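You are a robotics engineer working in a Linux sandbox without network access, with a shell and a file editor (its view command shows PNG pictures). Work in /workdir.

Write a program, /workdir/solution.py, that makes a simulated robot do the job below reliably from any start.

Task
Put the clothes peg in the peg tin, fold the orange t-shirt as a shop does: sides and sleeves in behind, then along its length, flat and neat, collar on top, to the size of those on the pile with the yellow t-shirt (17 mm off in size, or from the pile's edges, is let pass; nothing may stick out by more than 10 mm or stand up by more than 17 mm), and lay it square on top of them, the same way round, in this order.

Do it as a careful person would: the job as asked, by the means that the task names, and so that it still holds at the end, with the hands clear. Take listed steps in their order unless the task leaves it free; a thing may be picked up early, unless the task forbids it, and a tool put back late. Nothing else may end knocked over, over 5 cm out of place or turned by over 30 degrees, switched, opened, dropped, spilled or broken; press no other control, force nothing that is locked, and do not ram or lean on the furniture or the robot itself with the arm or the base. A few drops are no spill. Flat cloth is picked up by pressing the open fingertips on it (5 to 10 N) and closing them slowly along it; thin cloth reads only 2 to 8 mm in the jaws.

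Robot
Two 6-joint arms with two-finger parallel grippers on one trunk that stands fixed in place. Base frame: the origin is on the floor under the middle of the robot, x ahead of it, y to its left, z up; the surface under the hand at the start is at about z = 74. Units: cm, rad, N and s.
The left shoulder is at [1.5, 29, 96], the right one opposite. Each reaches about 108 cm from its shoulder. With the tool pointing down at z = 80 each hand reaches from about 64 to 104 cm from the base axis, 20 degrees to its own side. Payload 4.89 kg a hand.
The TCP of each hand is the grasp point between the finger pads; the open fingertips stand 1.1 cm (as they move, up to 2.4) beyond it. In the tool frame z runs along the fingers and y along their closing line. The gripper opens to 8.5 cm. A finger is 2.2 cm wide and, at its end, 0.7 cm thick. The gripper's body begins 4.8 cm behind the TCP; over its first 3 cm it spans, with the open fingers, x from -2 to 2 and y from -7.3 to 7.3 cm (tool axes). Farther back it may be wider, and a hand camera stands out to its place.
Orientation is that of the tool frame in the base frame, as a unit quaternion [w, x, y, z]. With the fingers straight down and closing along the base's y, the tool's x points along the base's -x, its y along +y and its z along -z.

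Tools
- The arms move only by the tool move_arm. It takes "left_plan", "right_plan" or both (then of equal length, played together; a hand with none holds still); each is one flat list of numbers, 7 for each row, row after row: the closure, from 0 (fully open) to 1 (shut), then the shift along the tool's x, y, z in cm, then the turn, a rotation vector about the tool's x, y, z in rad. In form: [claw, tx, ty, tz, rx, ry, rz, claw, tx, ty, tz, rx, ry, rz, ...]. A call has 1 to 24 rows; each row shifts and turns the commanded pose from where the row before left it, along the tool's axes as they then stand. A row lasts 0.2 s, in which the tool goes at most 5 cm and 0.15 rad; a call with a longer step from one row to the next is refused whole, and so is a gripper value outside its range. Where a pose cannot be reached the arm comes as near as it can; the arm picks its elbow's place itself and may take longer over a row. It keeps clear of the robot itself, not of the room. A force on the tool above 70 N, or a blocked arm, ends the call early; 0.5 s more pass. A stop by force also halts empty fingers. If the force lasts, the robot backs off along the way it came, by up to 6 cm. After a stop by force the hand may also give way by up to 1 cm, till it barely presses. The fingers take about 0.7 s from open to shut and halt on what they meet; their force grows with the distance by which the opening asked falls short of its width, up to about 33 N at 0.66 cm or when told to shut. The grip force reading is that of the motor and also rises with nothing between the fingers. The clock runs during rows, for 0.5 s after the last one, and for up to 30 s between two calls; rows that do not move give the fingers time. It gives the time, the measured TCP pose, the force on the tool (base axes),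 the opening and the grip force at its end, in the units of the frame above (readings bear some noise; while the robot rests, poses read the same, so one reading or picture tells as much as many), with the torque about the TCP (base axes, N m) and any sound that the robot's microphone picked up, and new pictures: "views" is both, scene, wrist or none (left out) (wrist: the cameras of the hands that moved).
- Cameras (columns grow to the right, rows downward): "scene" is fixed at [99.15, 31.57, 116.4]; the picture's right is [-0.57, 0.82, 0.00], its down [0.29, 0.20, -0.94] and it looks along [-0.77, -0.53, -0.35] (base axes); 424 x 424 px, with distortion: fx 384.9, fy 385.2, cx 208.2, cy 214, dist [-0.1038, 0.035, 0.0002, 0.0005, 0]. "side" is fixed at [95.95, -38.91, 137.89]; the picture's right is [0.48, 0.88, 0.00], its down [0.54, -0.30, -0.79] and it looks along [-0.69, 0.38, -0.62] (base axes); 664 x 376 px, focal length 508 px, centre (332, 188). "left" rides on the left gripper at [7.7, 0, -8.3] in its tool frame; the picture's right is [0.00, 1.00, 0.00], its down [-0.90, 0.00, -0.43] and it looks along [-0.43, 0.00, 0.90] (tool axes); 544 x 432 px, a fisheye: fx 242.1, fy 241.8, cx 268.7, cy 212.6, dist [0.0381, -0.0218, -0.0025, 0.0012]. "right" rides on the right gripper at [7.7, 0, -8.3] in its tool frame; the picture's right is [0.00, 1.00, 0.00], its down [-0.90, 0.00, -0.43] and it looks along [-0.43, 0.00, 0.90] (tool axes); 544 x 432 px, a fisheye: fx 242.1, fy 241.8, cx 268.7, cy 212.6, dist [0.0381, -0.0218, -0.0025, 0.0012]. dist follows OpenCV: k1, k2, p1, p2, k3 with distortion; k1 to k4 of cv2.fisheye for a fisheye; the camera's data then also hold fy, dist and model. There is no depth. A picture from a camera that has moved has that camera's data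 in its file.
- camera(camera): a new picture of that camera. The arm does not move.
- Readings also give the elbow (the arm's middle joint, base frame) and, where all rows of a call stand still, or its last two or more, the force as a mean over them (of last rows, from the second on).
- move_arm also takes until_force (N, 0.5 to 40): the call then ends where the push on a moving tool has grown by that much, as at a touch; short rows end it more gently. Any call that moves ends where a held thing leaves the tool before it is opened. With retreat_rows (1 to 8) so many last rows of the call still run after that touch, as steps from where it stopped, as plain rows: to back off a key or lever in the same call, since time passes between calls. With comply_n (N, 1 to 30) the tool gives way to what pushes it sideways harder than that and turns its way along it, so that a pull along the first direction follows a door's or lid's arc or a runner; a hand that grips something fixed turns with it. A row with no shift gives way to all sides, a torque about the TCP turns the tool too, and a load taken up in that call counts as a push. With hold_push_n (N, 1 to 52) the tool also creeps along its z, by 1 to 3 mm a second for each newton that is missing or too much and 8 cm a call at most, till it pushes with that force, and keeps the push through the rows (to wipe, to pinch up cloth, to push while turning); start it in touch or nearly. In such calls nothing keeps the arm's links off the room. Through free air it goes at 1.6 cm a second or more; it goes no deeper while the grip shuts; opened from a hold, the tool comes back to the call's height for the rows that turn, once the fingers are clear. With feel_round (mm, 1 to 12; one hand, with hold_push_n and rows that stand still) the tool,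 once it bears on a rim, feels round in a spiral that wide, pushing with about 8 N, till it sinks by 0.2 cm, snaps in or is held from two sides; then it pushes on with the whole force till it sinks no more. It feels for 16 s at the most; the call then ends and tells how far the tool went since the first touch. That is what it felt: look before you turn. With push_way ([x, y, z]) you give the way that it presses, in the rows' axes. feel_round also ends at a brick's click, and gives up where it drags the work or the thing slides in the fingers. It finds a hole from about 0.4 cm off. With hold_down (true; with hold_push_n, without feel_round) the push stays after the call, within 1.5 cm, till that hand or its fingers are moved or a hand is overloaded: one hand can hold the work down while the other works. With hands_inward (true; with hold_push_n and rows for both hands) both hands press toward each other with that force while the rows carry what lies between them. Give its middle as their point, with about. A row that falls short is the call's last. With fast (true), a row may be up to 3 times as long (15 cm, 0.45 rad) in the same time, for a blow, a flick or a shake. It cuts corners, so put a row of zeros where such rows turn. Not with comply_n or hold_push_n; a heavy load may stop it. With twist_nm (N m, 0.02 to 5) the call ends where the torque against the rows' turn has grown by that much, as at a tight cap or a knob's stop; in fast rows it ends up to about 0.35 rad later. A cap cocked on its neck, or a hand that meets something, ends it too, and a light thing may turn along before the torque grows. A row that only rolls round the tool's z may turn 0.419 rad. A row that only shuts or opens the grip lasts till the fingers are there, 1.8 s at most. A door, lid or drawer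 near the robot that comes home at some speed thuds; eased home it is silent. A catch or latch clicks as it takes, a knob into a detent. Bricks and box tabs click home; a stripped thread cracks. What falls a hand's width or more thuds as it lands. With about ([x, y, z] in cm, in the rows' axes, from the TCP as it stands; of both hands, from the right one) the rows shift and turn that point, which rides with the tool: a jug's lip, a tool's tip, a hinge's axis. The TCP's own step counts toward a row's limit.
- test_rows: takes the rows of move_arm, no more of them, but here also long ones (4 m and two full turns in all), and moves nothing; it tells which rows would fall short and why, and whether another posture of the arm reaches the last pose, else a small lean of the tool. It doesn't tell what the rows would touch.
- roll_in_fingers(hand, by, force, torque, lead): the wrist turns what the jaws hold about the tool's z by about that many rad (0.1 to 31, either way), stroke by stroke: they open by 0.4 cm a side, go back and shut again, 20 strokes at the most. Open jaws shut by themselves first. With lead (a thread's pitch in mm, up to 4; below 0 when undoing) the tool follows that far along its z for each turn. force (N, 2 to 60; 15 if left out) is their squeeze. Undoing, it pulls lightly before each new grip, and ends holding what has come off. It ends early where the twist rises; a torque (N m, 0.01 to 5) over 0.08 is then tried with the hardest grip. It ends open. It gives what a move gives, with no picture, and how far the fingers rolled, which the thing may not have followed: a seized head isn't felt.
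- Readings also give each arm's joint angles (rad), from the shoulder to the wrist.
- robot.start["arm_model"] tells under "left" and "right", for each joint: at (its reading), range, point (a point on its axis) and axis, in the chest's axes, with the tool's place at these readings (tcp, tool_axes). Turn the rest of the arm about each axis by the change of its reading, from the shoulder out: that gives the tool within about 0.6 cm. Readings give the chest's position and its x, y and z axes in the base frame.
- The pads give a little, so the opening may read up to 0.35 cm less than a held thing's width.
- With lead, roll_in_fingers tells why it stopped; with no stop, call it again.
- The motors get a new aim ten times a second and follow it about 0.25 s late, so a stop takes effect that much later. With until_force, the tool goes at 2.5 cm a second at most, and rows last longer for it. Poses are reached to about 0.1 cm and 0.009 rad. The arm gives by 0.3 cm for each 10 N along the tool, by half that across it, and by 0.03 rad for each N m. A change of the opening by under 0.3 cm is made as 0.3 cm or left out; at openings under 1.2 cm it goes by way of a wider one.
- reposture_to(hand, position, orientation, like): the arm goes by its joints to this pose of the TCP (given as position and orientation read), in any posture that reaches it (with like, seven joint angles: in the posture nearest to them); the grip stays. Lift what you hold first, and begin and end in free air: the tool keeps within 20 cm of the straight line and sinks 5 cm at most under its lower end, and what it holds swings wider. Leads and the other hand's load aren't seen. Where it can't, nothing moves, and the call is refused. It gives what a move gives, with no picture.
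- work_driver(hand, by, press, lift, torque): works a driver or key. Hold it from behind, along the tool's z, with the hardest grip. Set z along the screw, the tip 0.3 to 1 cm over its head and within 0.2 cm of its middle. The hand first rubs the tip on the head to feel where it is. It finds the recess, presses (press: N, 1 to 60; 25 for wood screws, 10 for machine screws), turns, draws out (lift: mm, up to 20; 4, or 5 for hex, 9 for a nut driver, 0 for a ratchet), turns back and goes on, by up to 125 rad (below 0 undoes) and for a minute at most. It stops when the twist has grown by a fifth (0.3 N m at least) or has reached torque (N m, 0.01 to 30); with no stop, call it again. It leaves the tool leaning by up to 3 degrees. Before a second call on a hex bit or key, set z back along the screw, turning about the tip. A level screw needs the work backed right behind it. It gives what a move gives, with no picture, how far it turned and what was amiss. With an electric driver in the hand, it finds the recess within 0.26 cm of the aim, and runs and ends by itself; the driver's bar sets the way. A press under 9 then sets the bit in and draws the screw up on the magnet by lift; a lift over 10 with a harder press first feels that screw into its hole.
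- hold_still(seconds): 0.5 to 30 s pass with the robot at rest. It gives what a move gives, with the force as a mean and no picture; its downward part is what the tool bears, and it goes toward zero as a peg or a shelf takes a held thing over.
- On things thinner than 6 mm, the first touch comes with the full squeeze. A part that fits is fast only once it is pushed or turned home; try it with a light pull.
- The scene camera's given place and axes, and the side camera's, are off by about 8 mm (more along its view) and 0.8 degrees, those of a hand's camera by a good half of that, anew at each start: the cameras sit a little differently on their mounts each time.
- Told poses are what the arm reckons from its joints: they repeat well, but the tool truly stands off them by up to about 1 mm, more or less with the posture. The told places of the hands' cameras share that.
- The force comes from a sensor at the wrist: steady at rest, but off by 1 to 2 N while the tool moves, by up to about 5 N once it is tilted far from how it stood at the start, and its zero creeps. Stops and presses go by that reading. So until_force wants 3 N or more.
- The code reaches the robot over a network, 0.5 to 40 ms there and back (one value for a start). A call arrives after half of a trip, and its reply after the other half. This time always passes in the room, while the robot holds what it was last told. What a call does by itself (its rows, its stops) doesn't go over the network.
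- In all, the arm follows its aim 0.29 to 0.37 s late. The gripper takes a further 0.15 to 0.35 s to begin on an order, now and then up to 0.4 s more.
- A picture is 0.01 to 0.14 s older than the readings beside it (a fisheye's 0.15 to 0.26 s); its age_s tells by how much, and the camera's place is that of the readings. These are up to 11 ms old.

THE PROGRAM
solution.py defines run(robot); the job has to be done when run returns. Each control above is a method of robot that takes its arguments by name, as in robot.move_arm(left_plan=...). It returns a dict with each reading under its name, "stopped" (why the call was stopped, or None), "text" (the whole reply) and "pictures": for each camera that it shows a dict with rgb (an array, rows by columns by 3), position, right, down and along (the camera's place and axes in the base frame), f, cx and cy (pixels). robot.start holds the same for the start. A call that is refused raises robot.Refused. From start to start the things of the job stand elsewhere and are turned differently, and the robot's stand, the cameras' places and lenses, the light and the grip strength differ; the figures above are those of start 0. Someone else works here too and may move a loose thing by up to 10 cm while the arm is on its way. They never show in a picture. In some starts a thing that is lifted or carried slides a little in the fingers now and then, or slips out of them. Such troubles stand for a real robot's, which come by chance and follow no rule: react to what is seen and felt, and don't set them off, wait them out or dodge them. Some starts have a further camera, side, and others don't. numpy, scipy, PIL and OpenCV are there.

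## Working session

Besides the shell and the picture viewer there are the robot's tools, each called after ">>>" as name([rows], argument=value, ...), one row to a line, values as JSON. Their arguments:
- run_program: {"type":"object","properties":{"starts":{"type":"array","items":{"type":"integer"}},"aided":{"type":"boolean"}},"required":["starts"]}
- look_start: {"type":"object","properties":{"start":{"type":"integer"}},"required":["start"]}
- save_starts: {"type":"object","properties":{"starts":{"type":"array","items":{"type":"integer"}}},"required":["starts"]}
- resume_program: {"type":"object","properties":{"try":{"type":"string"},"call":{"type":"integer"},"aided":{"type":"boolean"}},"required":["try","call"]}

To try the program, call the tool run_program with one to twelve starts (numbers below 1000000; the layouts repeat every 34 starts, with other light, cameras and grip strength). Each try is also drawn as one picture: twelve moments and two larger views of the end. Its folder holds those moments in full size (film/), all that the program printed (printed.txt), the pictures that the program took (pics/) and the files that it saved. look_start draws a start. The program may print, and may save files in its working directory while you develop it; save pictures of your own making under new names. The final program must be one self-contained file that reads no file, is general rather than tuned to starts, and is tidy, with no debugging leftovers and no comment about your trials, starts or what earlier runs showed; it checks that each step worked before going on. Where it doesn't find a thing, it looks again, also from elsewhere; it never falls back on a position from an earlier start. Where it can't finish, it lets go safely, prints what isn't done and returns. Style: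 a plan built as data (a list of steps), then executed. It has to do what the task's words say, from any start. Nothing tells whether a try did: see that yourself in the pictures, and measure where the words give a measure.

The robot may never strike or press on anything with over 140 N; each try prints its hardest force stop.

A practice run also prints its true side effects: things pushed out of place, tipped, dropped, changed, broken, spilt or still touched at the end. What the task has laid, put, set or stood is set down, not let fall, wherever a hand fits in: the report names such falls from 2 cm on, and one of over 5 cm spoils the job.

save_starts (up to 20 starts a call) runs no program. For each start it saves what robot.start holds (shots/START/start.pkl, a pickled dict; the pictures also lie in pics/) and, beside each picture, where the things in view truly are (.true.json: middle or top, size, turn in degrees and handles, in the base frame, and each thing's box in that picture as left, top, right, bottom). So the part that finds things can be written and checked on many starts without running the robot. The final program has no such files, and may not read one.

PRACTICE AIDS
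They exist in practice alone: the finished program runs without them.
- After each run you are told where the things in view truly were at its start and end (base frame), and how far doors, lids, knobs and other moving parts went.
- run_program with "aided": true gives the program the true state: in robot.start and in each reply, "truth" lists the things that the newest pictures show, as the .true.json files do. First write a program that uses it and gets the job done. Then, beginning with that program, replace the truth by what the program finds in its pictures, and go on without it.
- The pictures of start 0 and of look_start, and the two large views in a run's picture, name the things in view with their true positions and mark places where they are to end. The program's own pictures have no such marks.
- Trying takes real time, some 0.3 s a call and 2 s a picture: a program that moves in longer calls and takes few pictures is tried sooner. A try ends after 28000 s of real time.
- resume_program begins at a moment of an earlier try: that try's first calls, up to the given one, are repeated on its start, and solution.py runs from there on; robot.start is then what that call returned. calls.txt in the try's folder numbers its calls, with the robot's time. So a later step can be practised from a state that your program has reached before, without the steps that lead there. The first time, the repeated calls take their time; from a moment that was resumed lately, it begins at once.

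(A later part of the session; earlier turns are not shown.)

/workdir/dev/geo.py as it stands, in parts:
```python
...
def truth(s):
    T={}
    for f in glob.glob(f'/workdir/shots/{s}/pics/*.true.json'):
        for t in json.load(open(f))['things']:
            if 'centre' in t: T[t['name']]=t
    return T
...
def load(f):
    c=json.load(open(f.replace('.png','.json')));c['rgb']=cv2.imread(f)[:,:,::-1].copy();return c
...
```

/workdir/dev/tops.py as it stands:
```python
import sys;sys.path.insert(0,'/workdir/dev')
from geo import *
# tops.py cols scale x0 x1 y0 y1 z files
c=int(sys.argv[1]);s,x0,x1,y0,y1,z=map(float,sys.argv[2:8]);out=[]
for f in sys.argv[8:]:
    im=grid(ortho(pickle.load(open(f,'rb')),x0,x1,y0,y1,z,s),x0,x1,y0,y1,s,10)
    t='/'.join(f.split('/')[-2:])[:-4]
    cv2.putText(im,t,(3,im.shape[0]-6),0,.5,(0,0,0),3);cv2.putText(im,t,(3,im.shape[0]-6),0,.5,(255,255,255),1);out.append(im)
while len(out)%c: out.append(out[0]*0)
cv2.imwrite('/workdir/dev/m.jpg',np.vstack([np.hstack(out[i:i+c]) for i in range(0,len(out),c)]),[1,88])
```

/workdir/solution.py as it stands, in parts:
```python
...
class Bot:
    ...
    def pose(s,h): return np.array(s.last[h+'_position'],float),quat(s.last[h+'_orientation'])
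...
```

View /workdir/dev/m.jpg

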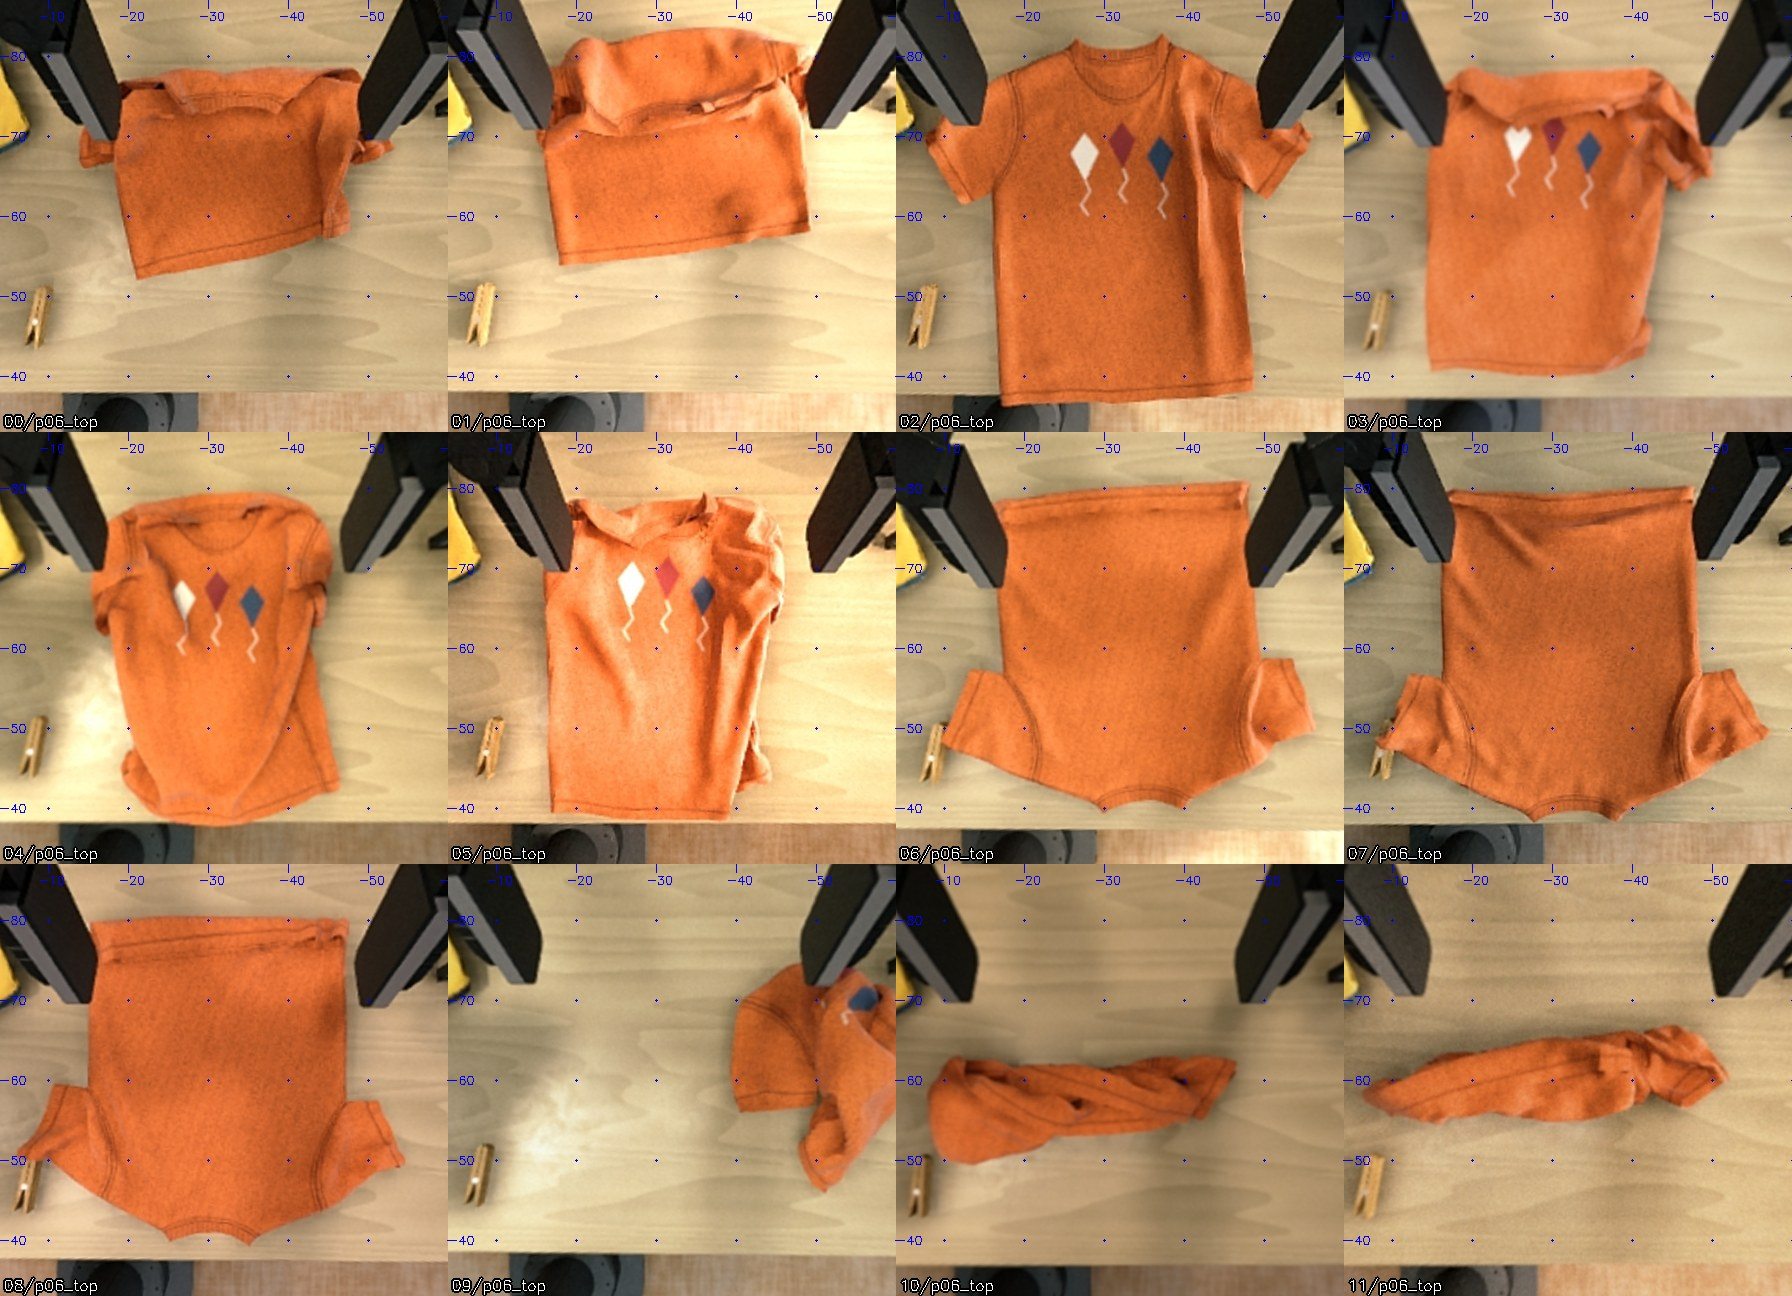

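```bash
cd /workdir/dev; python3 - <<'E'
import cv2,numpy as np
out=[]
for v in (2,3,6,7,8,11):
    for n in (3,4):
        im=cv2.imread(f'/tmp/v/{v:02d}/p0{n}_held.jpg')[150:330,180:360]
        im=cv2.resize(im,None,fx=1.7,fy=1.7,interpolation=cv2.INTER_CUBIC);cv2.putText(im,f'{v} {n}',(5,20),0,.7,(255,255,255),2);out.append(im)
cv2.imwrite('m.jpg',np.vstack([np.hstack(out[:6]),np.hstack(out[6:])]))
E
for v in 00 01 03 04 05 06 07 08 09 10 11; do echo $v $(grep -E '^(pre|shut)' /tmp/v/$v/log.txt | tail -2 | sed -E 's/\[[0-9.-]+, [0-9.-]+, ([0-9.]+)\] F\[[0-9.-]+, [0-9.-]+, /z\1 F/g'); done; python3 tops.py 6 6 35 75 -55 -5 74.5 /tmp/v/*/p01_line.pkl; cp m.jpg m2.jpg;  python3 - <<'E'
import cv2,numpy as np
out=[]
for v in (2,3,6,7,8,11):
    for n in (3,4):
        im=cv2.imread(f'/tmp/v/{v:02d}/p0{n}_held.jpg')[150:330,180:360]
        im=cv2.resize(im,(300,300),interpolation=cv2.INTER_CUBIC);cv2.putText(im,f'{v} {n}',(5,20),0,.7,(255,255,255),2);out.append(im)
cv2.imwrite('/workdir/dev/m.jpg',np.vstack([np.hstack(out[:6]),np.hstack(out[6:]),cv2.imread('/workdir/dev/m2.jpg')]))
E
```

```text
00 pre t 40.7 | l z77.03 F-0.1] w4.32 g0.1 | r z76.97 F0.4] w4.24 g0.0 shut t 48.0 | l z76.87 F5.2] w0.48 g6.7 | r z76.89 F5.4] w0.4 g29.1
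01 pre t 40.9 | l z77.02 F-0.2] w4.23 g0.1 | r z76.99 F0.7] w4.23 g0.6 shut t 47.9 | l z76.8 F4.8] w0.69 g11.1 | r z76.82 F5.1] w0.69 g11.6
03 pre t 40.5 | l z76.98 F0.4] w2.55 g0.1 | r z77.0 F1.1] w2.61 g0.0 shut t 47.1 | l z76.85 F2.4] w0.29 g25.4 | r z76.88 F2.0] w0.32 g2.7
04 pre t 36.8 | l z77.02 F0.6] w1.68 g0.0 | r z77.02 F0.7] w1.68 g0.2 shut t 39.3 | l z76.71 F5.3] w0.2 g21.2 | r z76.81 F4.5] w0.12 g20.5
05 pre t 40.9 | l z76.94 F0.7] w2.11 g0.1 | r z77.02 F1.4] w2.16 g0.1 shut t 47.5 | l z76.79 F1.5] w0.19 g33.2 | r z77.1 F1.3] w0.19 g15.2
06 pre t 41.9 | l z76.54 F-0.2] w4.27 g0.6 | r z76.58 F0.1] w4.23 g0.1 shut t 49.9 | l z76.71 F5.0] w0.35 g32.4 | r z76.63 F4.3] w0.38 g7.7
07 pre t 39.1 | l z76.52 F0.4] w4.32 g0.0 | r z76.54 F-0.3] w4.21 g0.1 shut t 46.1 | l z76.62 F4.4] w0.36 g32.2 | r z76.6 F4.6] w0.4 g6.8
08 pre t 37.9 | l z76.57 F4.6] w2.45 g0.6 | r z76.62 F3.5] w2.52 g0.1 shut t 48.8 | l z76.59 F4.9] w0.36 g34.3 | r z76.65 F4.2] w0.27 g14.9
09 pre t 37.9 | l z76.62 F0.5] w4.37 g0.1 | r z76.6 F0.1] w4.29 g0.0 shut t 45.2 | l z76.69 F5.4] w0.34 g8.1 | r z76.64 F5.1] w0.34 g24.5
10 pre t 40.0 | l z76.57 F1.5] w4.24 g0.2 | r z76.53 F0.3] w4.32 g0.2 shut t 50.8 | l z76.69 F4.8] w0.47 g8.9 | r z76.63 F5.5] w0.36 g38.7
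11 pre t 36.5 | l z76.69 F3.0] w2.44 g0.1 | r z76.64 F4.3] w2.55 g0.4 shut t 43.3 | l z76.71 F5.7] w0.49 g11.3 | r z76.67 F5.4] w0.43 g8.3
```

View /workdir/dev/m.jpg

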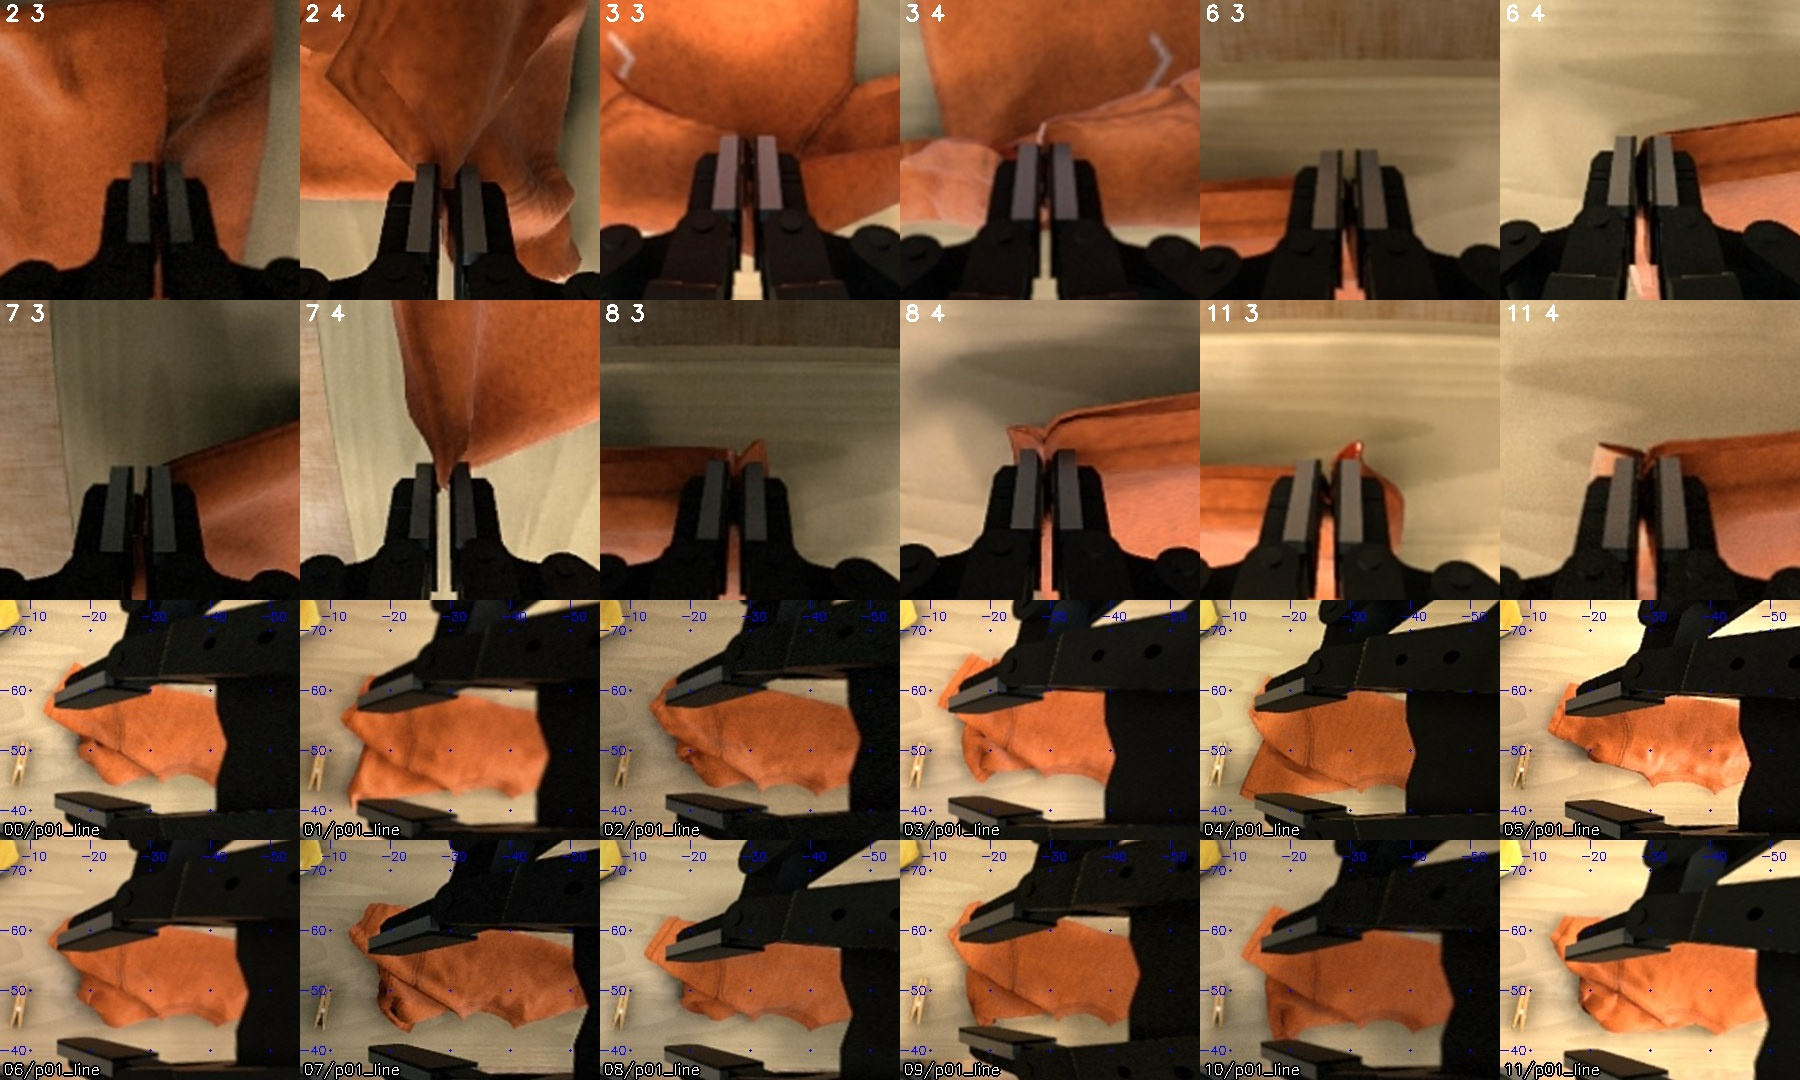

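```bash
cd /workdir/dev; cat > core.py <<'E'
import cv2
import numpy as np
from scipy import ndimage, optimize
from scipy.spatial.transform import Rotation

# ---------------------------------------------------------------- the robot

HANDS = ("left", "right")
SIDE = {"left": 1, "right": -1}
SHOULDER = {"left": np.array([6.0, 42.0, 96.0]), "right": np.array([6.0, -42.0, 96.0])}
UPPER_ARM, FOREARM, WRIST_OFFSET, WRIST_LINK, HAND_LENGTH = 42.5, 39.2, 13.4, 10.0, 24.2
FINGER_TIP = 2.4        # how far the nearly shut fingertips stand beyond the TCP
FULL_OPENING = 8.5
ROW_SHIFT, ROW_TURN, ROW_ROLL, ROWS_PER_CALL = 4.8, 0.145, 0.41, 24
UP = np.array([0.0, 0.0, 1.0])


class Trouble(Exception):
    """A step did not work out."""


def unit(v):
    v = np.asarray(v, float)
    return v / (np.linalg.norm(v) + 1e-12)


def heading(degrees):
    return np.array([np.cos(np.radians(degrees)), np.sin(np.radians(degrees))])


def bearing(v):
    return np.degrees(np.arctan2(v[1], v[0]))


def across(v):
    """The level vector turned a quarter to the left."""
    return np.array([-v[1], v[0]])


def wrap(degrees):
    return (degrees + 180.0) % 360.0 - 180.0


def at(xy, z):
    return np.array([xy[0], xy[1], z], float)


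def turned(rotvec):
    return cv2.Rodrigues(np.asarray(rotvec, float))[0]


def leaned(axes, degrees, toward):
    """The tool's axes with the fingers swung toward a level direction."""
    return turned(np.radians(degrees) * np.array([toward[1], -toward[0], 0.0])) @ axes


def pointing_down(yaw):
    """Tool axes with the fingers down; at yaw 0 they close along y and the camera is on the robot's side."""
    return turned(np.radians(yaw) * UP) @ np.diag([-1.0, 1.0, -1.0])


def posture(hand, tip, axes):
    """Spare reach (cm), wrist roll (degrees) and the wrist's points for a fingertip pose."""
    wrist = tip - (HAND_LENGTH + FINGER_TIP) * axes[:, 2]
    d = wrist - SHOULDER[hand]
    pan = np.arctan2(d[1], d[0]) + SIDE[hand] * np.arcsin(min(1.0, WRIST_OFFSET / np.hypot(d[0], d[1])))
    out = np.array([np.cos(pan), np.sin(pan), 0.0])
    normal = np.array([-out[1], out[0], 0.0])
    z = axes[:, 2]
    link = unit([-z[2] * normal[1], z[2] * normal[0], z[0] * normal[1] - z[1] * normal[0]])
    inner = wrist - WRIST_LINK * link
    spare = UPPER_ARM + FOREARM - np.hypot((inner - SHOULDER[hand]) @ out, inner[2] - SHOULDER[hand][2])
    roll = np.degrees(np.arctan2(-link @ axes[:, 1], -link @ axes[:, 0]))
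    return spare, roll, (wrist, inner, inner + SIDE[hand] * WRIST_OFFSET * normal)


def within_reach(hand, tip, axes, spare=1.2):
    """The axes leaned outward as little as it takes to reach, and that lean; None if no lean will do."""
    outward = unit((tip - SHOULDER[hand])[:2])
    for lean in range(0, 76, 3):
        tried = leaned(axes, lean, outward)
        if posture(hand, tip, tried)[0] >= spare:
            return tried, lean
    return None, None


class Arms:
    """Moves the fingertips of one or both hands through points of the base frame."""

    def __init__(self, robot):
        self.robot = robot
        self.reading = robot.start
        self.aim = {h: self.measured(h) for h in HANDS}
        self.opening = {h: self.width(h) if self.width(h) > 1.4 else 0.0 for h in HANDS}

    def measured(self, hand):
        w, x, y, z = self.reading[hand + "_orientation"]
        axes = Rotation.from_quat([x, y, z, w]).as_matrix()
        return np.array(self.reading[hand + "_position"]) + FINGER_TIP * axes[:, 2], axes

    def tip(self, hand):
        return self.aim[hand][0].copy()

    def axes(self, hand):
        return self.aim[hand][1].copy()

    def width(self, hand):
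        return self.reading[hand + "_gripper_width"]

    def force(self, hand):
        return np.array(self.reading.get(hand + "_mean force", self.reading[hand + "_force"]))

    def move(self, paths, step=ROW_SHIFT, rest=0, **options):
        """paths: for each hand a list of (tip, axes, opening), played together; None keeps a value.

        Returns whether the whole of it ran."""
        states = {h: [(*self.aim[h], self.opening[h])] for h in paths}
        for points in zip(*paths.values()):
            legs = {}
            for hand, point in zip(paths, points):
                start = states[hand][-1]
                goal = [old if new is None else new for old, new in zip(start, tuple(point) + (None, None))]
                legs[hand] = (start, goal, Rotation.from_matrix(start[1].T @ goal[1]).as_rotvec())
            count = max(int(np.ceil(max((np.linalg.norm(b[0] - a[0]) + FINGER_TIP * np.linalg.norm(turn[:2])) / step,
                                        np.linalg.norm(turn) / ROW_TURN, 1))) for a, b, turn in legs.values())
            for hand, (a, b, turn) in legs.items():
                for s in np.arange(1, count + 1) / count:
                    states[hand].append((a[0] + s * (b[0] - a[0]), a[1] @ turned(s * turn), a[2] + s * (b[2] - a[2])))
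        for hand in paths:
            states[hand] += [states[hand][-1]] * rest
        return self.play(states, **options)

    def play(self, states, **options):
        total = len(next(iter(states.values()))) - 1
        for first in range(0, total, ROWS_PER_CALL):
            plans = {}
            for hand, chain in states.items():
                part = chain[first:first + ROWS_PER_CALL + 1]
                plans[hand + "_plan"] = [float(v) for a, b in zip(part, part[1:]) for v in self.row(a, b)]
                self.aim[hand], self.opening[hand] = part[-1][:2], part[-1][2]
            self.reading = self.robot.move_arm(**plans, **options)
            if self.reading["stopped"] or "out of reach" in self.reading["text"]:
                self.aim.update({h: self.measured(h) for h in states})
                return False
        return True

    @staticmethod
    def row(a, b):
        shift = (b[0] - FINGER_TIP * b[1][:, 2]) - (a[0] - FINGER_TIP * a[1][:, 2])
        closure = np.clip(1 - b[2] / FULL_OPENING, 0, 1)
        return [closure, *(a[1].T @ shift), *Rotation.from_matrix(a[1].T @ b[1]).as_rotvec()]

    def picture(self, camera):
        return self.robot.camera(camera=camera)["pictures"][camera]
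E
cat > devlib.py <<'E'
import os, pickle, time
LOG=open('log.txt','a',buffering=1)
def log(*a): print(*a,file=LOG)
def variant(tag):
    os.makedirs('/tmp/var',exist_ok=True)
    for i in range(99):
        try: os.mkdir(f'/tmp/var/{tag}{i}'); return i
        except FileExistsError: pass
def r1(x): return np.round(np.asarray(x,float),2).tolist()
class Spy:
    def __init__(s,r): s.r=r; s.start=r.start; s.Refused=r.Refused; s.n=0; s.last=r.start; s.truth={}; s.note(r.start); s.k=0; s.tag=''
    def note(s,r):
        for t in r.get('truth') or []:
            if 'centre' in t: s.truth[t['name']]=t
        if 'left_position' in r: s.last=r
    def __getattr__(s,name):
        def f(**kw):
            r=getattr(s.r,name)(**kw); s.note(r)
            if name!='test_rows': s.n+=1
            for l in r['text'].split('\n'):
                if not l.startswith(('clock','left_','right_','chest','left joints','right joints','pictures')) and name!='camera': log('TXT',s.n,l[:260])
            if name=='camera':
                p=dict(r['pictures'][kw['camera']]); s.k+=1; f=f"p{s.k:02d}_{s.tag}_{kw['camera'][0]}"
                p['truth']=dict(s.truth); p['reading']={k:v for k,v in s.last.items() if k not in('pictures','text','truth','arm_model')}
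                pickle.dump(p,open(f+'.pkl','wb'))
            return r
        return f
    def show(s,tag,arms=None):
        r=s.last;t=s.truth.get('orange t-shirt')
        log(f'[{s.n}]',tag,'t',r['clock'],*[f"| {h[0]} {r[h+'_position']} F{r[h+'_force']} w{r[h+'_gripper_width']} g{r[h+'_grasp_force']}"+(f" e{r1(arms.measured(h)[0]-arms.tip(h))}" if arms else '') for h in HANDS])
        if t: log('      ',t['own_corners'],'neck',t['neck'],'top',t['top_z'],'open',t['lies_open'])
E
cat > e4.py <<'E'
ZT=74.0
def reach(h,tip,R):
    r=within_reach(h,np.asarray(tip,float),R)[0]
    if r is None: log('UNREACH',h,tip); return R
    return r
def W(h,xy,z,R,o=None): return (at(xy,z),reach(h,at(xy,z),R),o)
def yaw_for(h,xy,closing,prefer):
    c=[wrap(bearing(closing)+s) for s in(90,-90)]
    return min(c,key=lambda y:abs(wrap(y-prefer)))
def tilt_pinch(h,xy,R):
    d=-R[:2,0]
    for t in range(0,50,3):
        for s in(1,-1):
            r=leaned(R,t*s,d)
            if posture(h,at(xy,78),r)[0]>1: return r
    log('UNREACH pinch',h,xy);return R
def pinch(A,S,spots,w=2.5,F=5.,layers=1):
    """spots: hand -> (anchor xy, outward dir, axes). The anchored finger stays; the other sweeps in."""
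    pre={};dn={};cl={}
    for h,(p,d,R) in spots.items():
        t=np.arccos(-R[2,2]);z=ZT+.2*layers+1.1*np.sin(t)-(0.1 if w<3 else 0.25)
        low=-R[:2,0]*np.sign(-R[2,0])*1.1 if t>.05 else np.zeros(2)
        c=p+d*w/2+low*min(1,t/.3)*.5
        pre[h]=[(at(c,z+5),R,w),(at(c,z+1.0),R,w)];dn[h]=(c,z)
    A.move(pre,rest=1);f0={h:A.force(h)[2] for h in spots}
    A.move({h:[(at(c,z-.1),)] for h,(c,z) in dn.items()},step=.6,rest=1)
    for k in range(4):
        f={h:A.force(h)[2]-f0[h] for h in spots};log('   press',{h:(round(f[h],1),round(A.tip(h)[2],2)) for h in f})
        if all(abs(v-F)<2 for v in f.values()): break
        A.move({h:[(A.tip(h)+UP*np.clip((f[h]-F)/35,-.25,.4),)] for h in spots},rest=1)
    for h,(p,d,R) in spots.items():
        q=A.tip(h);dz=0.06 if w<3 else .2
        cl[h]=[(q+at(-d*(w-.3)/2*s,dz*s),None,w*(1-s)) for s in(.25,.5,.75,1)]
    A.move(cl,rest=2);S.show('pinched',A)
def release(A,S,hands,w=2.5,away=None):
    A.move({h:[(None,None,w)] for h in hands})
    A.move({h:[(A.tip(h)+(away[h] if away else 0),),(A.tip(h)+(away[h] if away else 0)+UP*7,)] for h in hands})
def look(A,S,tag,xy=(62,-32),z=108):
    A.move({'left':[W('left',(52,8),100,pointing_down(-20),2.5)],'right':[(at(xy,z),leaned(pointing_down(0),-10,[1,0]),8.5)]},rest=1)
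    S.tag=tag;A.picture('right');S.show('look '+tag,A)
def T(S):
    t=S.truth['orange t-shirt'];return np.array(t['own_corners'])[:,:2],np.array(t['neck'])[:2]
def calib(A,S):
    S.tag='cal'
    for (yl,xl,zl,tl),(yr,xr,zr,tr) in [((0,(62,14),108,-10),(0,(60,-28),108,-10)),((-80,(70,2),95,-20),(-80,(58,-42),100,-20)),((-150,(62,6),100,-10),(-150,(58,-36),104,-5)),((-40,(76,6),90,-20),(-40,(62,-30),92,-20)),((40,(72,14),96,-10),(70,(58,-24),102,-15))]:
        A.move({'left':[W('left',xl,zl,leaned(pointing_down(yl),tl,heading(yl)))],'right':[W('right',xr,zr,leaned(pointing_down(yr),tr,heading(yr)))]},rest=2)
        A.picture('left');A.picture('right');S.show('cal',A)
def peg(A,S):
    t=S.truth['clothes peg'];p=np.array(t['centre'][:2]);y=(t['yaw']+90)%180-90;R=pointing_down(y);q=np.array(S.truth['peg tin']['centre'][:2])
    A.move({'left':[(at(p,90),R,4.),(at(p,79),),(at(p,74.3),)],'right':[(at((58,-40),100),pointing_down(-30),4.3),(None,),(None,)]})
    A.move({'left':[(None,None,0.)]});S.show('peg',A)
    A.move({'left':[(at(p,82),),(at(q,82),pointing_down(0)),(at(q,76),),(at(q,74.85),)]},rest=1)
    A.move({'left':[(None,None,3.5)]});A.move({'left':[(at(q,84),),(at(q,100),pointing_down(-45))]})
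def pair(A,mid,dirn,half,z,Rs,tilt=0,toward=(1,0)):
    return {h:W(h,np.asarray(mid)+SIDE[h]*half*np.asarray(dirn),z,leaned(Rs[h],tilt,toward)) for h in HANDS}
def chain(*ws): return {h:[w[h] for w in ws] for h in ws[0]}
def spread(A,S):
    t=S.truth['orange t-shirt'];oc=np.array(t['own_corners'])[:,:2];ang=bearing(oc[2]-oc[0])+26
    g=oc[2]+across(heading(ang))*.5;R=pointing_down(ang-30);d=-R[:2,1]
    pinch(A,S,{'right':(g-d*2.1,d,R)},4.2,layers=2)
    R=pointing_down(-90);x=52
    A.move({'right':[(at(g,98),),W('right',(x,-14),124,R)]},rest=3)
    A.move({'right':[W('right',(x,-14),117,R),W('right',(x,-57),77.5,R)],'left':[W('left',(54,8),100,pointing_down(-45)),W('left',(x+3,-8),104,leaned(R,-10,[0,-1]),8.5)]},rest=1)
    S.tag='line';A.picture('left');S.show('line',A)
    oc,n=T(S);d=np.array([1.,0])
    pinch(A,S,{'left':(oc[3]+[0,-1]-d*2.1,d,R)},4.2)
    Rs={h:R for h in HANDS};Y=(0,1)
    A.move(chain({'left':W('left',oc[3],96,R),'right':W('right',(x,-48),96,R)},pair(A,(45,-32),Y,19.5,111,Rs)),rest=2)
    A.move(chain(pair(A,(39,-32),Y,19.5,110,Rs),pair(A,(39,-32),Y,19.5,102,Rs),pair(A,(71,-32),Y,19.5,75.5,Rs)))
    release(A,S,HANDS,4.2);look(A,S,'cufflay')
def hemlay(A,S,V):
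    oc,n=T(S);a,b=(oc[0],oc[1]) if oc[0][1]>oc[1][1] else (oc[1],oc[0])
    v=unit(a-b);u=-across(v);c={'left':a,'right':b};sp={};Rs={}
    for h in HANDS:
        if V['mode']=='x':
            Rs[h]=pointing_down(bearing(u)-90*SIDE[h]);sp[h]=(c[h]+u*V['b']-SIDE[h]*v*1.3,-u,Rs[h])
        else:
            Rs[h]=pointing_down(bearing(u));sp[h]=(c[h]+u*V['b']-SIDE[h]*v*2.2,SIDE[h]*v,leaned(Rs[h],V.get('t0',0),u))
    pinch(A,S,sp,V['w'])
    half=np.linalg.norm((A.tip('left')-A.tip('right'))[:2])/2;m=(A.tip('left')+A.tip('right'))[:2]/2;Y=(0,1)
    A.move(chain(pair(A,m+u*4,v,half,82,Rs)));S.tag='hemheld';A.picture('left');S.show('held',A)
    Rs={h:pointing_down(-90*SIDE[h] if V['mode']=='x' else 0) for h in HANDS}
    A.move(chain(pair(A,(52,-32),Y,half,105,Rs),pair(A,(42,-32),Y,half,119,Rs),pair(A,(38,-32),Y,half,119,Rs)),rest=2)
    t1=V.get('t1',0)
    A.move(chain(pair(A,(38,-32),Y,half,113,Rs),pair(A,(74,-32),Y,half,80,Rs),pair(A,(80,-32),Y,half,74+V['zr'],Rs,-t1)),rest=1);S.show('down',A)
    release(A,S,HANDS,V['wr'],{h:np.array([V['out'],0,0.]) for h in HANDS});look(A,S,'hemlay')
def flaps(A,S,V):
    oc,n=T(S);hem=(oc[0]+oc[1])/2;u=unit(n-hem);v=across(u);HW=9.0
    def fold(c,out,side,h):
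        s=(c-n)@v*side;p=c-out*V['b2'];d=(p-n)@v*side-HW;q=p-side*v*(2*d-.6)
        R0=pointing_down(yaw_for(h,p,out,0 if abs(wrap(bearing(out)))>45 else -90));R=tilt_pinch(h,p,R0)
        pinch(A,S,{h:(p,out,R)},V['w'])
        R1=pointing_down(yaw_for(h,q,out-2*(out@v)*v,bearing(-R0[:2,0])))
        pts=[]
        for k,a in enumerate(np.radians([30,60,90,120,150])):
            pts.append(W(h,(p+q)/2+(p-q)/2*np.cos(a),74.6+.7*d*np.sin(a),R0 if k<2 else R1))
        pts.append(W(h,q,74.2+V['zr'],leaned(R1,V.get('t2',0),side*v)))
        A.move({h:pts},step=3,rest=1);release(A,S,[h],V['wr'],{h:at(-side*v*V['out'],0)})
    for side in(1,-1):
        oc,_=T(S);cuff=max(oc[2:],key=lambda c:(c-n)@v*side);corner=max(oc[:2],key=lambda c:(c-n)@v*side)
        cd=unit(-u*7.8-side*v*3);co=unit(side*v*7.8-u*3)
        fold(cuff+cd*V['cuff'],co,side,'right')
        if side==1: look(A,S,'sleeve')
        oc,_=T(S);corner=max(oc[:2],key=lambda c:(c-n)@v*side)
        fold(corner+u*1.5,side*v,side,'right')
        look(A,S,'flap')
    return n,u,v
def hemfold(A,S,V,n,u,v):
    oc,_=T(S);s=np.mean([(c-n)@u for c in oc[:2]]);vl=v*np.sign(v[1]);sp={};Rs={}
    for h in HANDS:
        Rs[h]=leaned(pointing_down(bearing(-u)-90*SIDE[h]),15,-SIDE[h]*vl);sp[h]=(n+u*(s+V['b2'])+SIDE[h]*vl*6.5,-u,Rs[h])
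    pinch(A,S,sp,V['w'],layers=2)
    m=(A.tip('left')+A.tip('right'))[:2]/2;half=np.linalg.norm((A.tip('left')-A.tip('right'))[:2])/2
    q=n+u*(0.5-V['b2']);d=np.linalg.norm(q-m)/2
    A.move(chain(*[pair(A,(m+q)/2+(m-q)/2*np.cos(a),vl,half,75+.6*d*np.sin(a),Rs) for a in np.radians([30,60,90,120,150])],pair(A,q,vl,half,74.4+V['zr'],Rs,V.get('t2',0),-u)),step=3.5,rest=1);S.show('hemfold',A)
    release(A,S,HANDS,V['wr'],{h:at(u*V['out'],0) for h in HANDS});look(A,S,'stack',(56,-32),100)
    oc,_=T(S);s2=np.mean([(c-n)@u for c in oc[:2]])
    return n+u*((s+s2)/2+.3)
def transfer(A,S,V,f,u,v):
    t=S.truth['folded yellow t-shirt'];g=heading(t['yaw']+90);c=np.array(t['centre'][:2])-g*1;vl=v*np.sign(v[1]);b=V['b3']
    hs=HANDS if V['two'] else ['right'];sp={};Rs={};half=6.5 if V['two'] else 0
    for h in hs:
        Rs[h]=leaned(pointing_down(bearing(-u)-90*SIDE[h]),15*V['two'],-SIDE[h]*vl);sp[h]=(f+u*b+SIDE[h]*vl*half,-u,Rs[h])
    pinch(A,S,sp,b+1.5,layers=3)
    if V['two']: half=np.linalg.norm((A.tip('left')-A.tip('right'))[:2])/2
    def P(m,d,z,tilt):
        return {h:W(h,m+SIDE[h]*across(d)*half,z,leaned(leaned(pointing_down(bearing(d)-90*SIDE[h]),15*V['two'],-SIDE[h]*across(d)),tilt,d)) for h in hs}
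    A.move(chain(P(f+u*4,-u,81,0),P(f+u*12,-u,92,0),P(f+u*14,-u,102,0)),step=3);S.tag='carry';A.picture('scene');A.picture('side');S.show('carry',A)
    A.move(chain(P(c+g*12,g,102,20)),step=3,rest=2);A.picture('scene');S.show('over',A)
    A.move(chain(P(c+g*12,g,97.5,20),P(c+g*0,g,86,35),P(c-g*(11-b),g,79.3,50)),step=2.5,rest=1);S.show('laid',A)
    release(A,S,hs,2.5,{h:at(-g*3,1) for h in hs})
    A.move({'left':[W('left',c+[-8,6],100,pointing_down(0),8.5)],'right':[W('right',(55,-30),100,pointing_down(0))]},rest=1);S.tag='end';A.picture('left');A.picture('scene');S.show('end',A);log(S.truth['orange t-shirt'])
VAR=[dict(mode='x',b=1.0,w=2.5,zr=.8,wr=2.5,out=0,b2=1.0,cuff=1.5,b3=2,two=1),
dict(mode='x',b=1.5,w=2.5,zr=.8,wr=2.5,out=0,b2=1.5,cuff=1.5,b3=2,two=0),
dict(mode='x',b=2.2,w=2.5,zr=.8,wr=2.5,out=0,b2=2.2,cuff=1.5,b3=3,two=1),
dict(mode='x',b=3.0,w=3.5,zr=.8,wr=3.5,out=0,b2=3.0,cuff=1.5,b3=3,two=0),
dict(mode='x',b=1.5,w=2.5,zr=.5,wr=2.5,out=4,b2=1.5,cuff=4,b3=1.5,two=1),
dict(mode='x',b=2.2,w=2.5,zr=.5,wr=2.5,out=4,b2=2.2,cuff=4,b3=1.5,two=0),
dict(mode='x',b=1.5,w=2.5,zr=2.,wr=4,out=0,b2=1.5,cuff=4,b3=2.5,two=1),
dict(mode='x',b=2.2,w=2.5,zr=2.,wr=4,out=0,b2=2.2,cuff=4,b3=2.5,two=0),
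dict(mode='x',b=2.2,w=1.8,zr=.8,wr=4,out=2,b2=2.2,cuff=1.5,b3=4,two=1,t2=40),
dict(mode='y',b=0.0,w=2.5,zr=.8,wr=2.5,out=0,b2=1.5,cuff=1.5,b3=4,two=0,t2=40),
dict(mode='y',b=0.3,w=2.5,zr=1.2,wr=2.5,out=2,b2=1.5,cuff=1.5,b3=2,two=1,t0=30,t2=-30),
dict(mode='x',b=1.5,w=2.5,zr=.8,wr=2.5,out=2,b2=1.5,cuff=4,b3=2,two=0,t2=40)]
def run(robot):
    k=variant('e4');V=VAR[k];log('variant',k,V,time.time());print('variant',k)
    S=Spy(robot);A=Arms(S)
    if k%3==0: calib(A,S)
    peg(A,S);log(time.time());spread(A,S);hemlay(A,S,V);n,u,v=flaps(A,S,V);f=hemfold(A,S,V,n,u,v);transfer(A,S,V,f,u,v);log(time.time())
E
cat > fake.py <<'E'
"""kinematic stand-in for dry runs of the motion code"""
import pickle,numpy as np,sys
from scipy.spatial.transform import Rotation as Ro
class Fake:
    class Refused(Exception): pass
    def __init__(s,n=0,truth=None):
        s.start=pickle.load(open(f'/workdir/shots/{n}/start.pkl','rb'));s.start['truth']=truth;s.r=dict(s.start);s.t=0
        s.P={h:(np.array(s.r[h+'_position']),Ro.from_quat(np.roll(s.r[h+'_orientation'],-1))) for h in('left','right')}
    def move_arm(s,**kw):
        r=dict(s.r);r['text']='';r['stopped']=None
        for h in s.P:
            if h+'_plan' in kw:
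                rows=np.reshape(kw[h+'_plan'],(-1,7));p,R=s.P[h];assert len(rows)<=24
                for w in rows:
                    assert np.linalg.norm(w[1:4])<=5 and (np.linalg.norm(w[4:])<=.15 or np.abs(w[1:6]).max()<1e-6),w
                    p=p+R.apply(w[1:4]);R=R*Ro.from_rotvec(w[4:])
                s.P[h]=(p,R);r[h+'_position']=p.round(2).tolist();r[h+'_orientation']=np.roll(R.as_quat(),1).tolist();r[h+'_gripper_width']=max(.35,8.5*(1-w[0]));r[h+'_force']=[0,0,round(max(0,(76.65-p[2])*33),1)]
        s.t+=.5+.2*len(rows);r['clock']=round(s.t,1);s.r=r;return r
    def camera(s,camera): return dict(text='',stopped=None,pictures=s.start['pictures'],truth=s.start['truth'])
E
cat core.py devlib.py e4.py > ../solution.py; mkdir -p /tmp/dry; cd /tmp/dry; rm -f *; python3 - <<'E'
import sys;sys.path[:0]=['/workdir','/workdir/dev']
import solution as s,fake,geo
s.variant=lambda t:0
T=geo.truth(0)
R=fake.Fake(0,list(T.values()))
o=s.look
def look(A,S,tag,*a):
    o(A,S,tag,*a);t=T['orange t-shirt']
    if tag=='cufflay': t['own_corners']=[[40,-16,0],[40,-48,0],[70,-52,0],[70,-12,0]]
    if tag=='hemlay': t['own_corners']=[[81,-16,0],[81,-48,0],[48,-55,0],[48,-9,0]];t['neck']=[39,-32,0]
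    if tag=='stack': t['own_corners']=[[39,-30,0],[39,-34,0],[48,-55,0],[48,-9,0]]
s.look=look
s.run(R)
E
grep -E 'UNREACH|look|end' log.txt | cut -c1-100
```

```text
variant 0
[36] look cufflay t 52.8 | l [52.0, 8.0, 102.4] F[0, 0, 0] w2.5000000000000004 g0.0 e[0.0, 0.0, 0.0]
[48] look hemlay t 72.0 | l [52.0, 8.0, 102.4] F[0, 0, 0] w2.5000000000000004 g0.0 e[0.0, 0.0, 0.0] 
[57] look sleeve t 86.4 | l [52.0, 8.0, 102.4] F[0, 0, 0] w2.5000000000000004 g0.0 e[0.0, 0.0, 0.0] 
[66] look flap t 98.4 | l [52.0, 8.0, 102.4] F[0, 0, 0] w2.5000000000000004 g0.0 e[0.0, 0.0, 0.0] | 
[82] look flap t 122.7 | l [52.0, 8.0, 102.4] F[0, 0, 0] w2.5000000000000004 g0.0 e[0.0, 0.0, 0.0] |
[92] look stack t 139.6 | l [52.0, 8.0, 102.4] F[0, 0, 0] w2.5000000000000004 g0.0 e[0.0, 0.0, 0.0] 
[109] end t 165.4 | l [67.49, 9.19, 102.4] F[0, 0, 0] w8.5 g0.0 e[0.0, -0.0, 0.0] | r [55.0, -30.0, 
```

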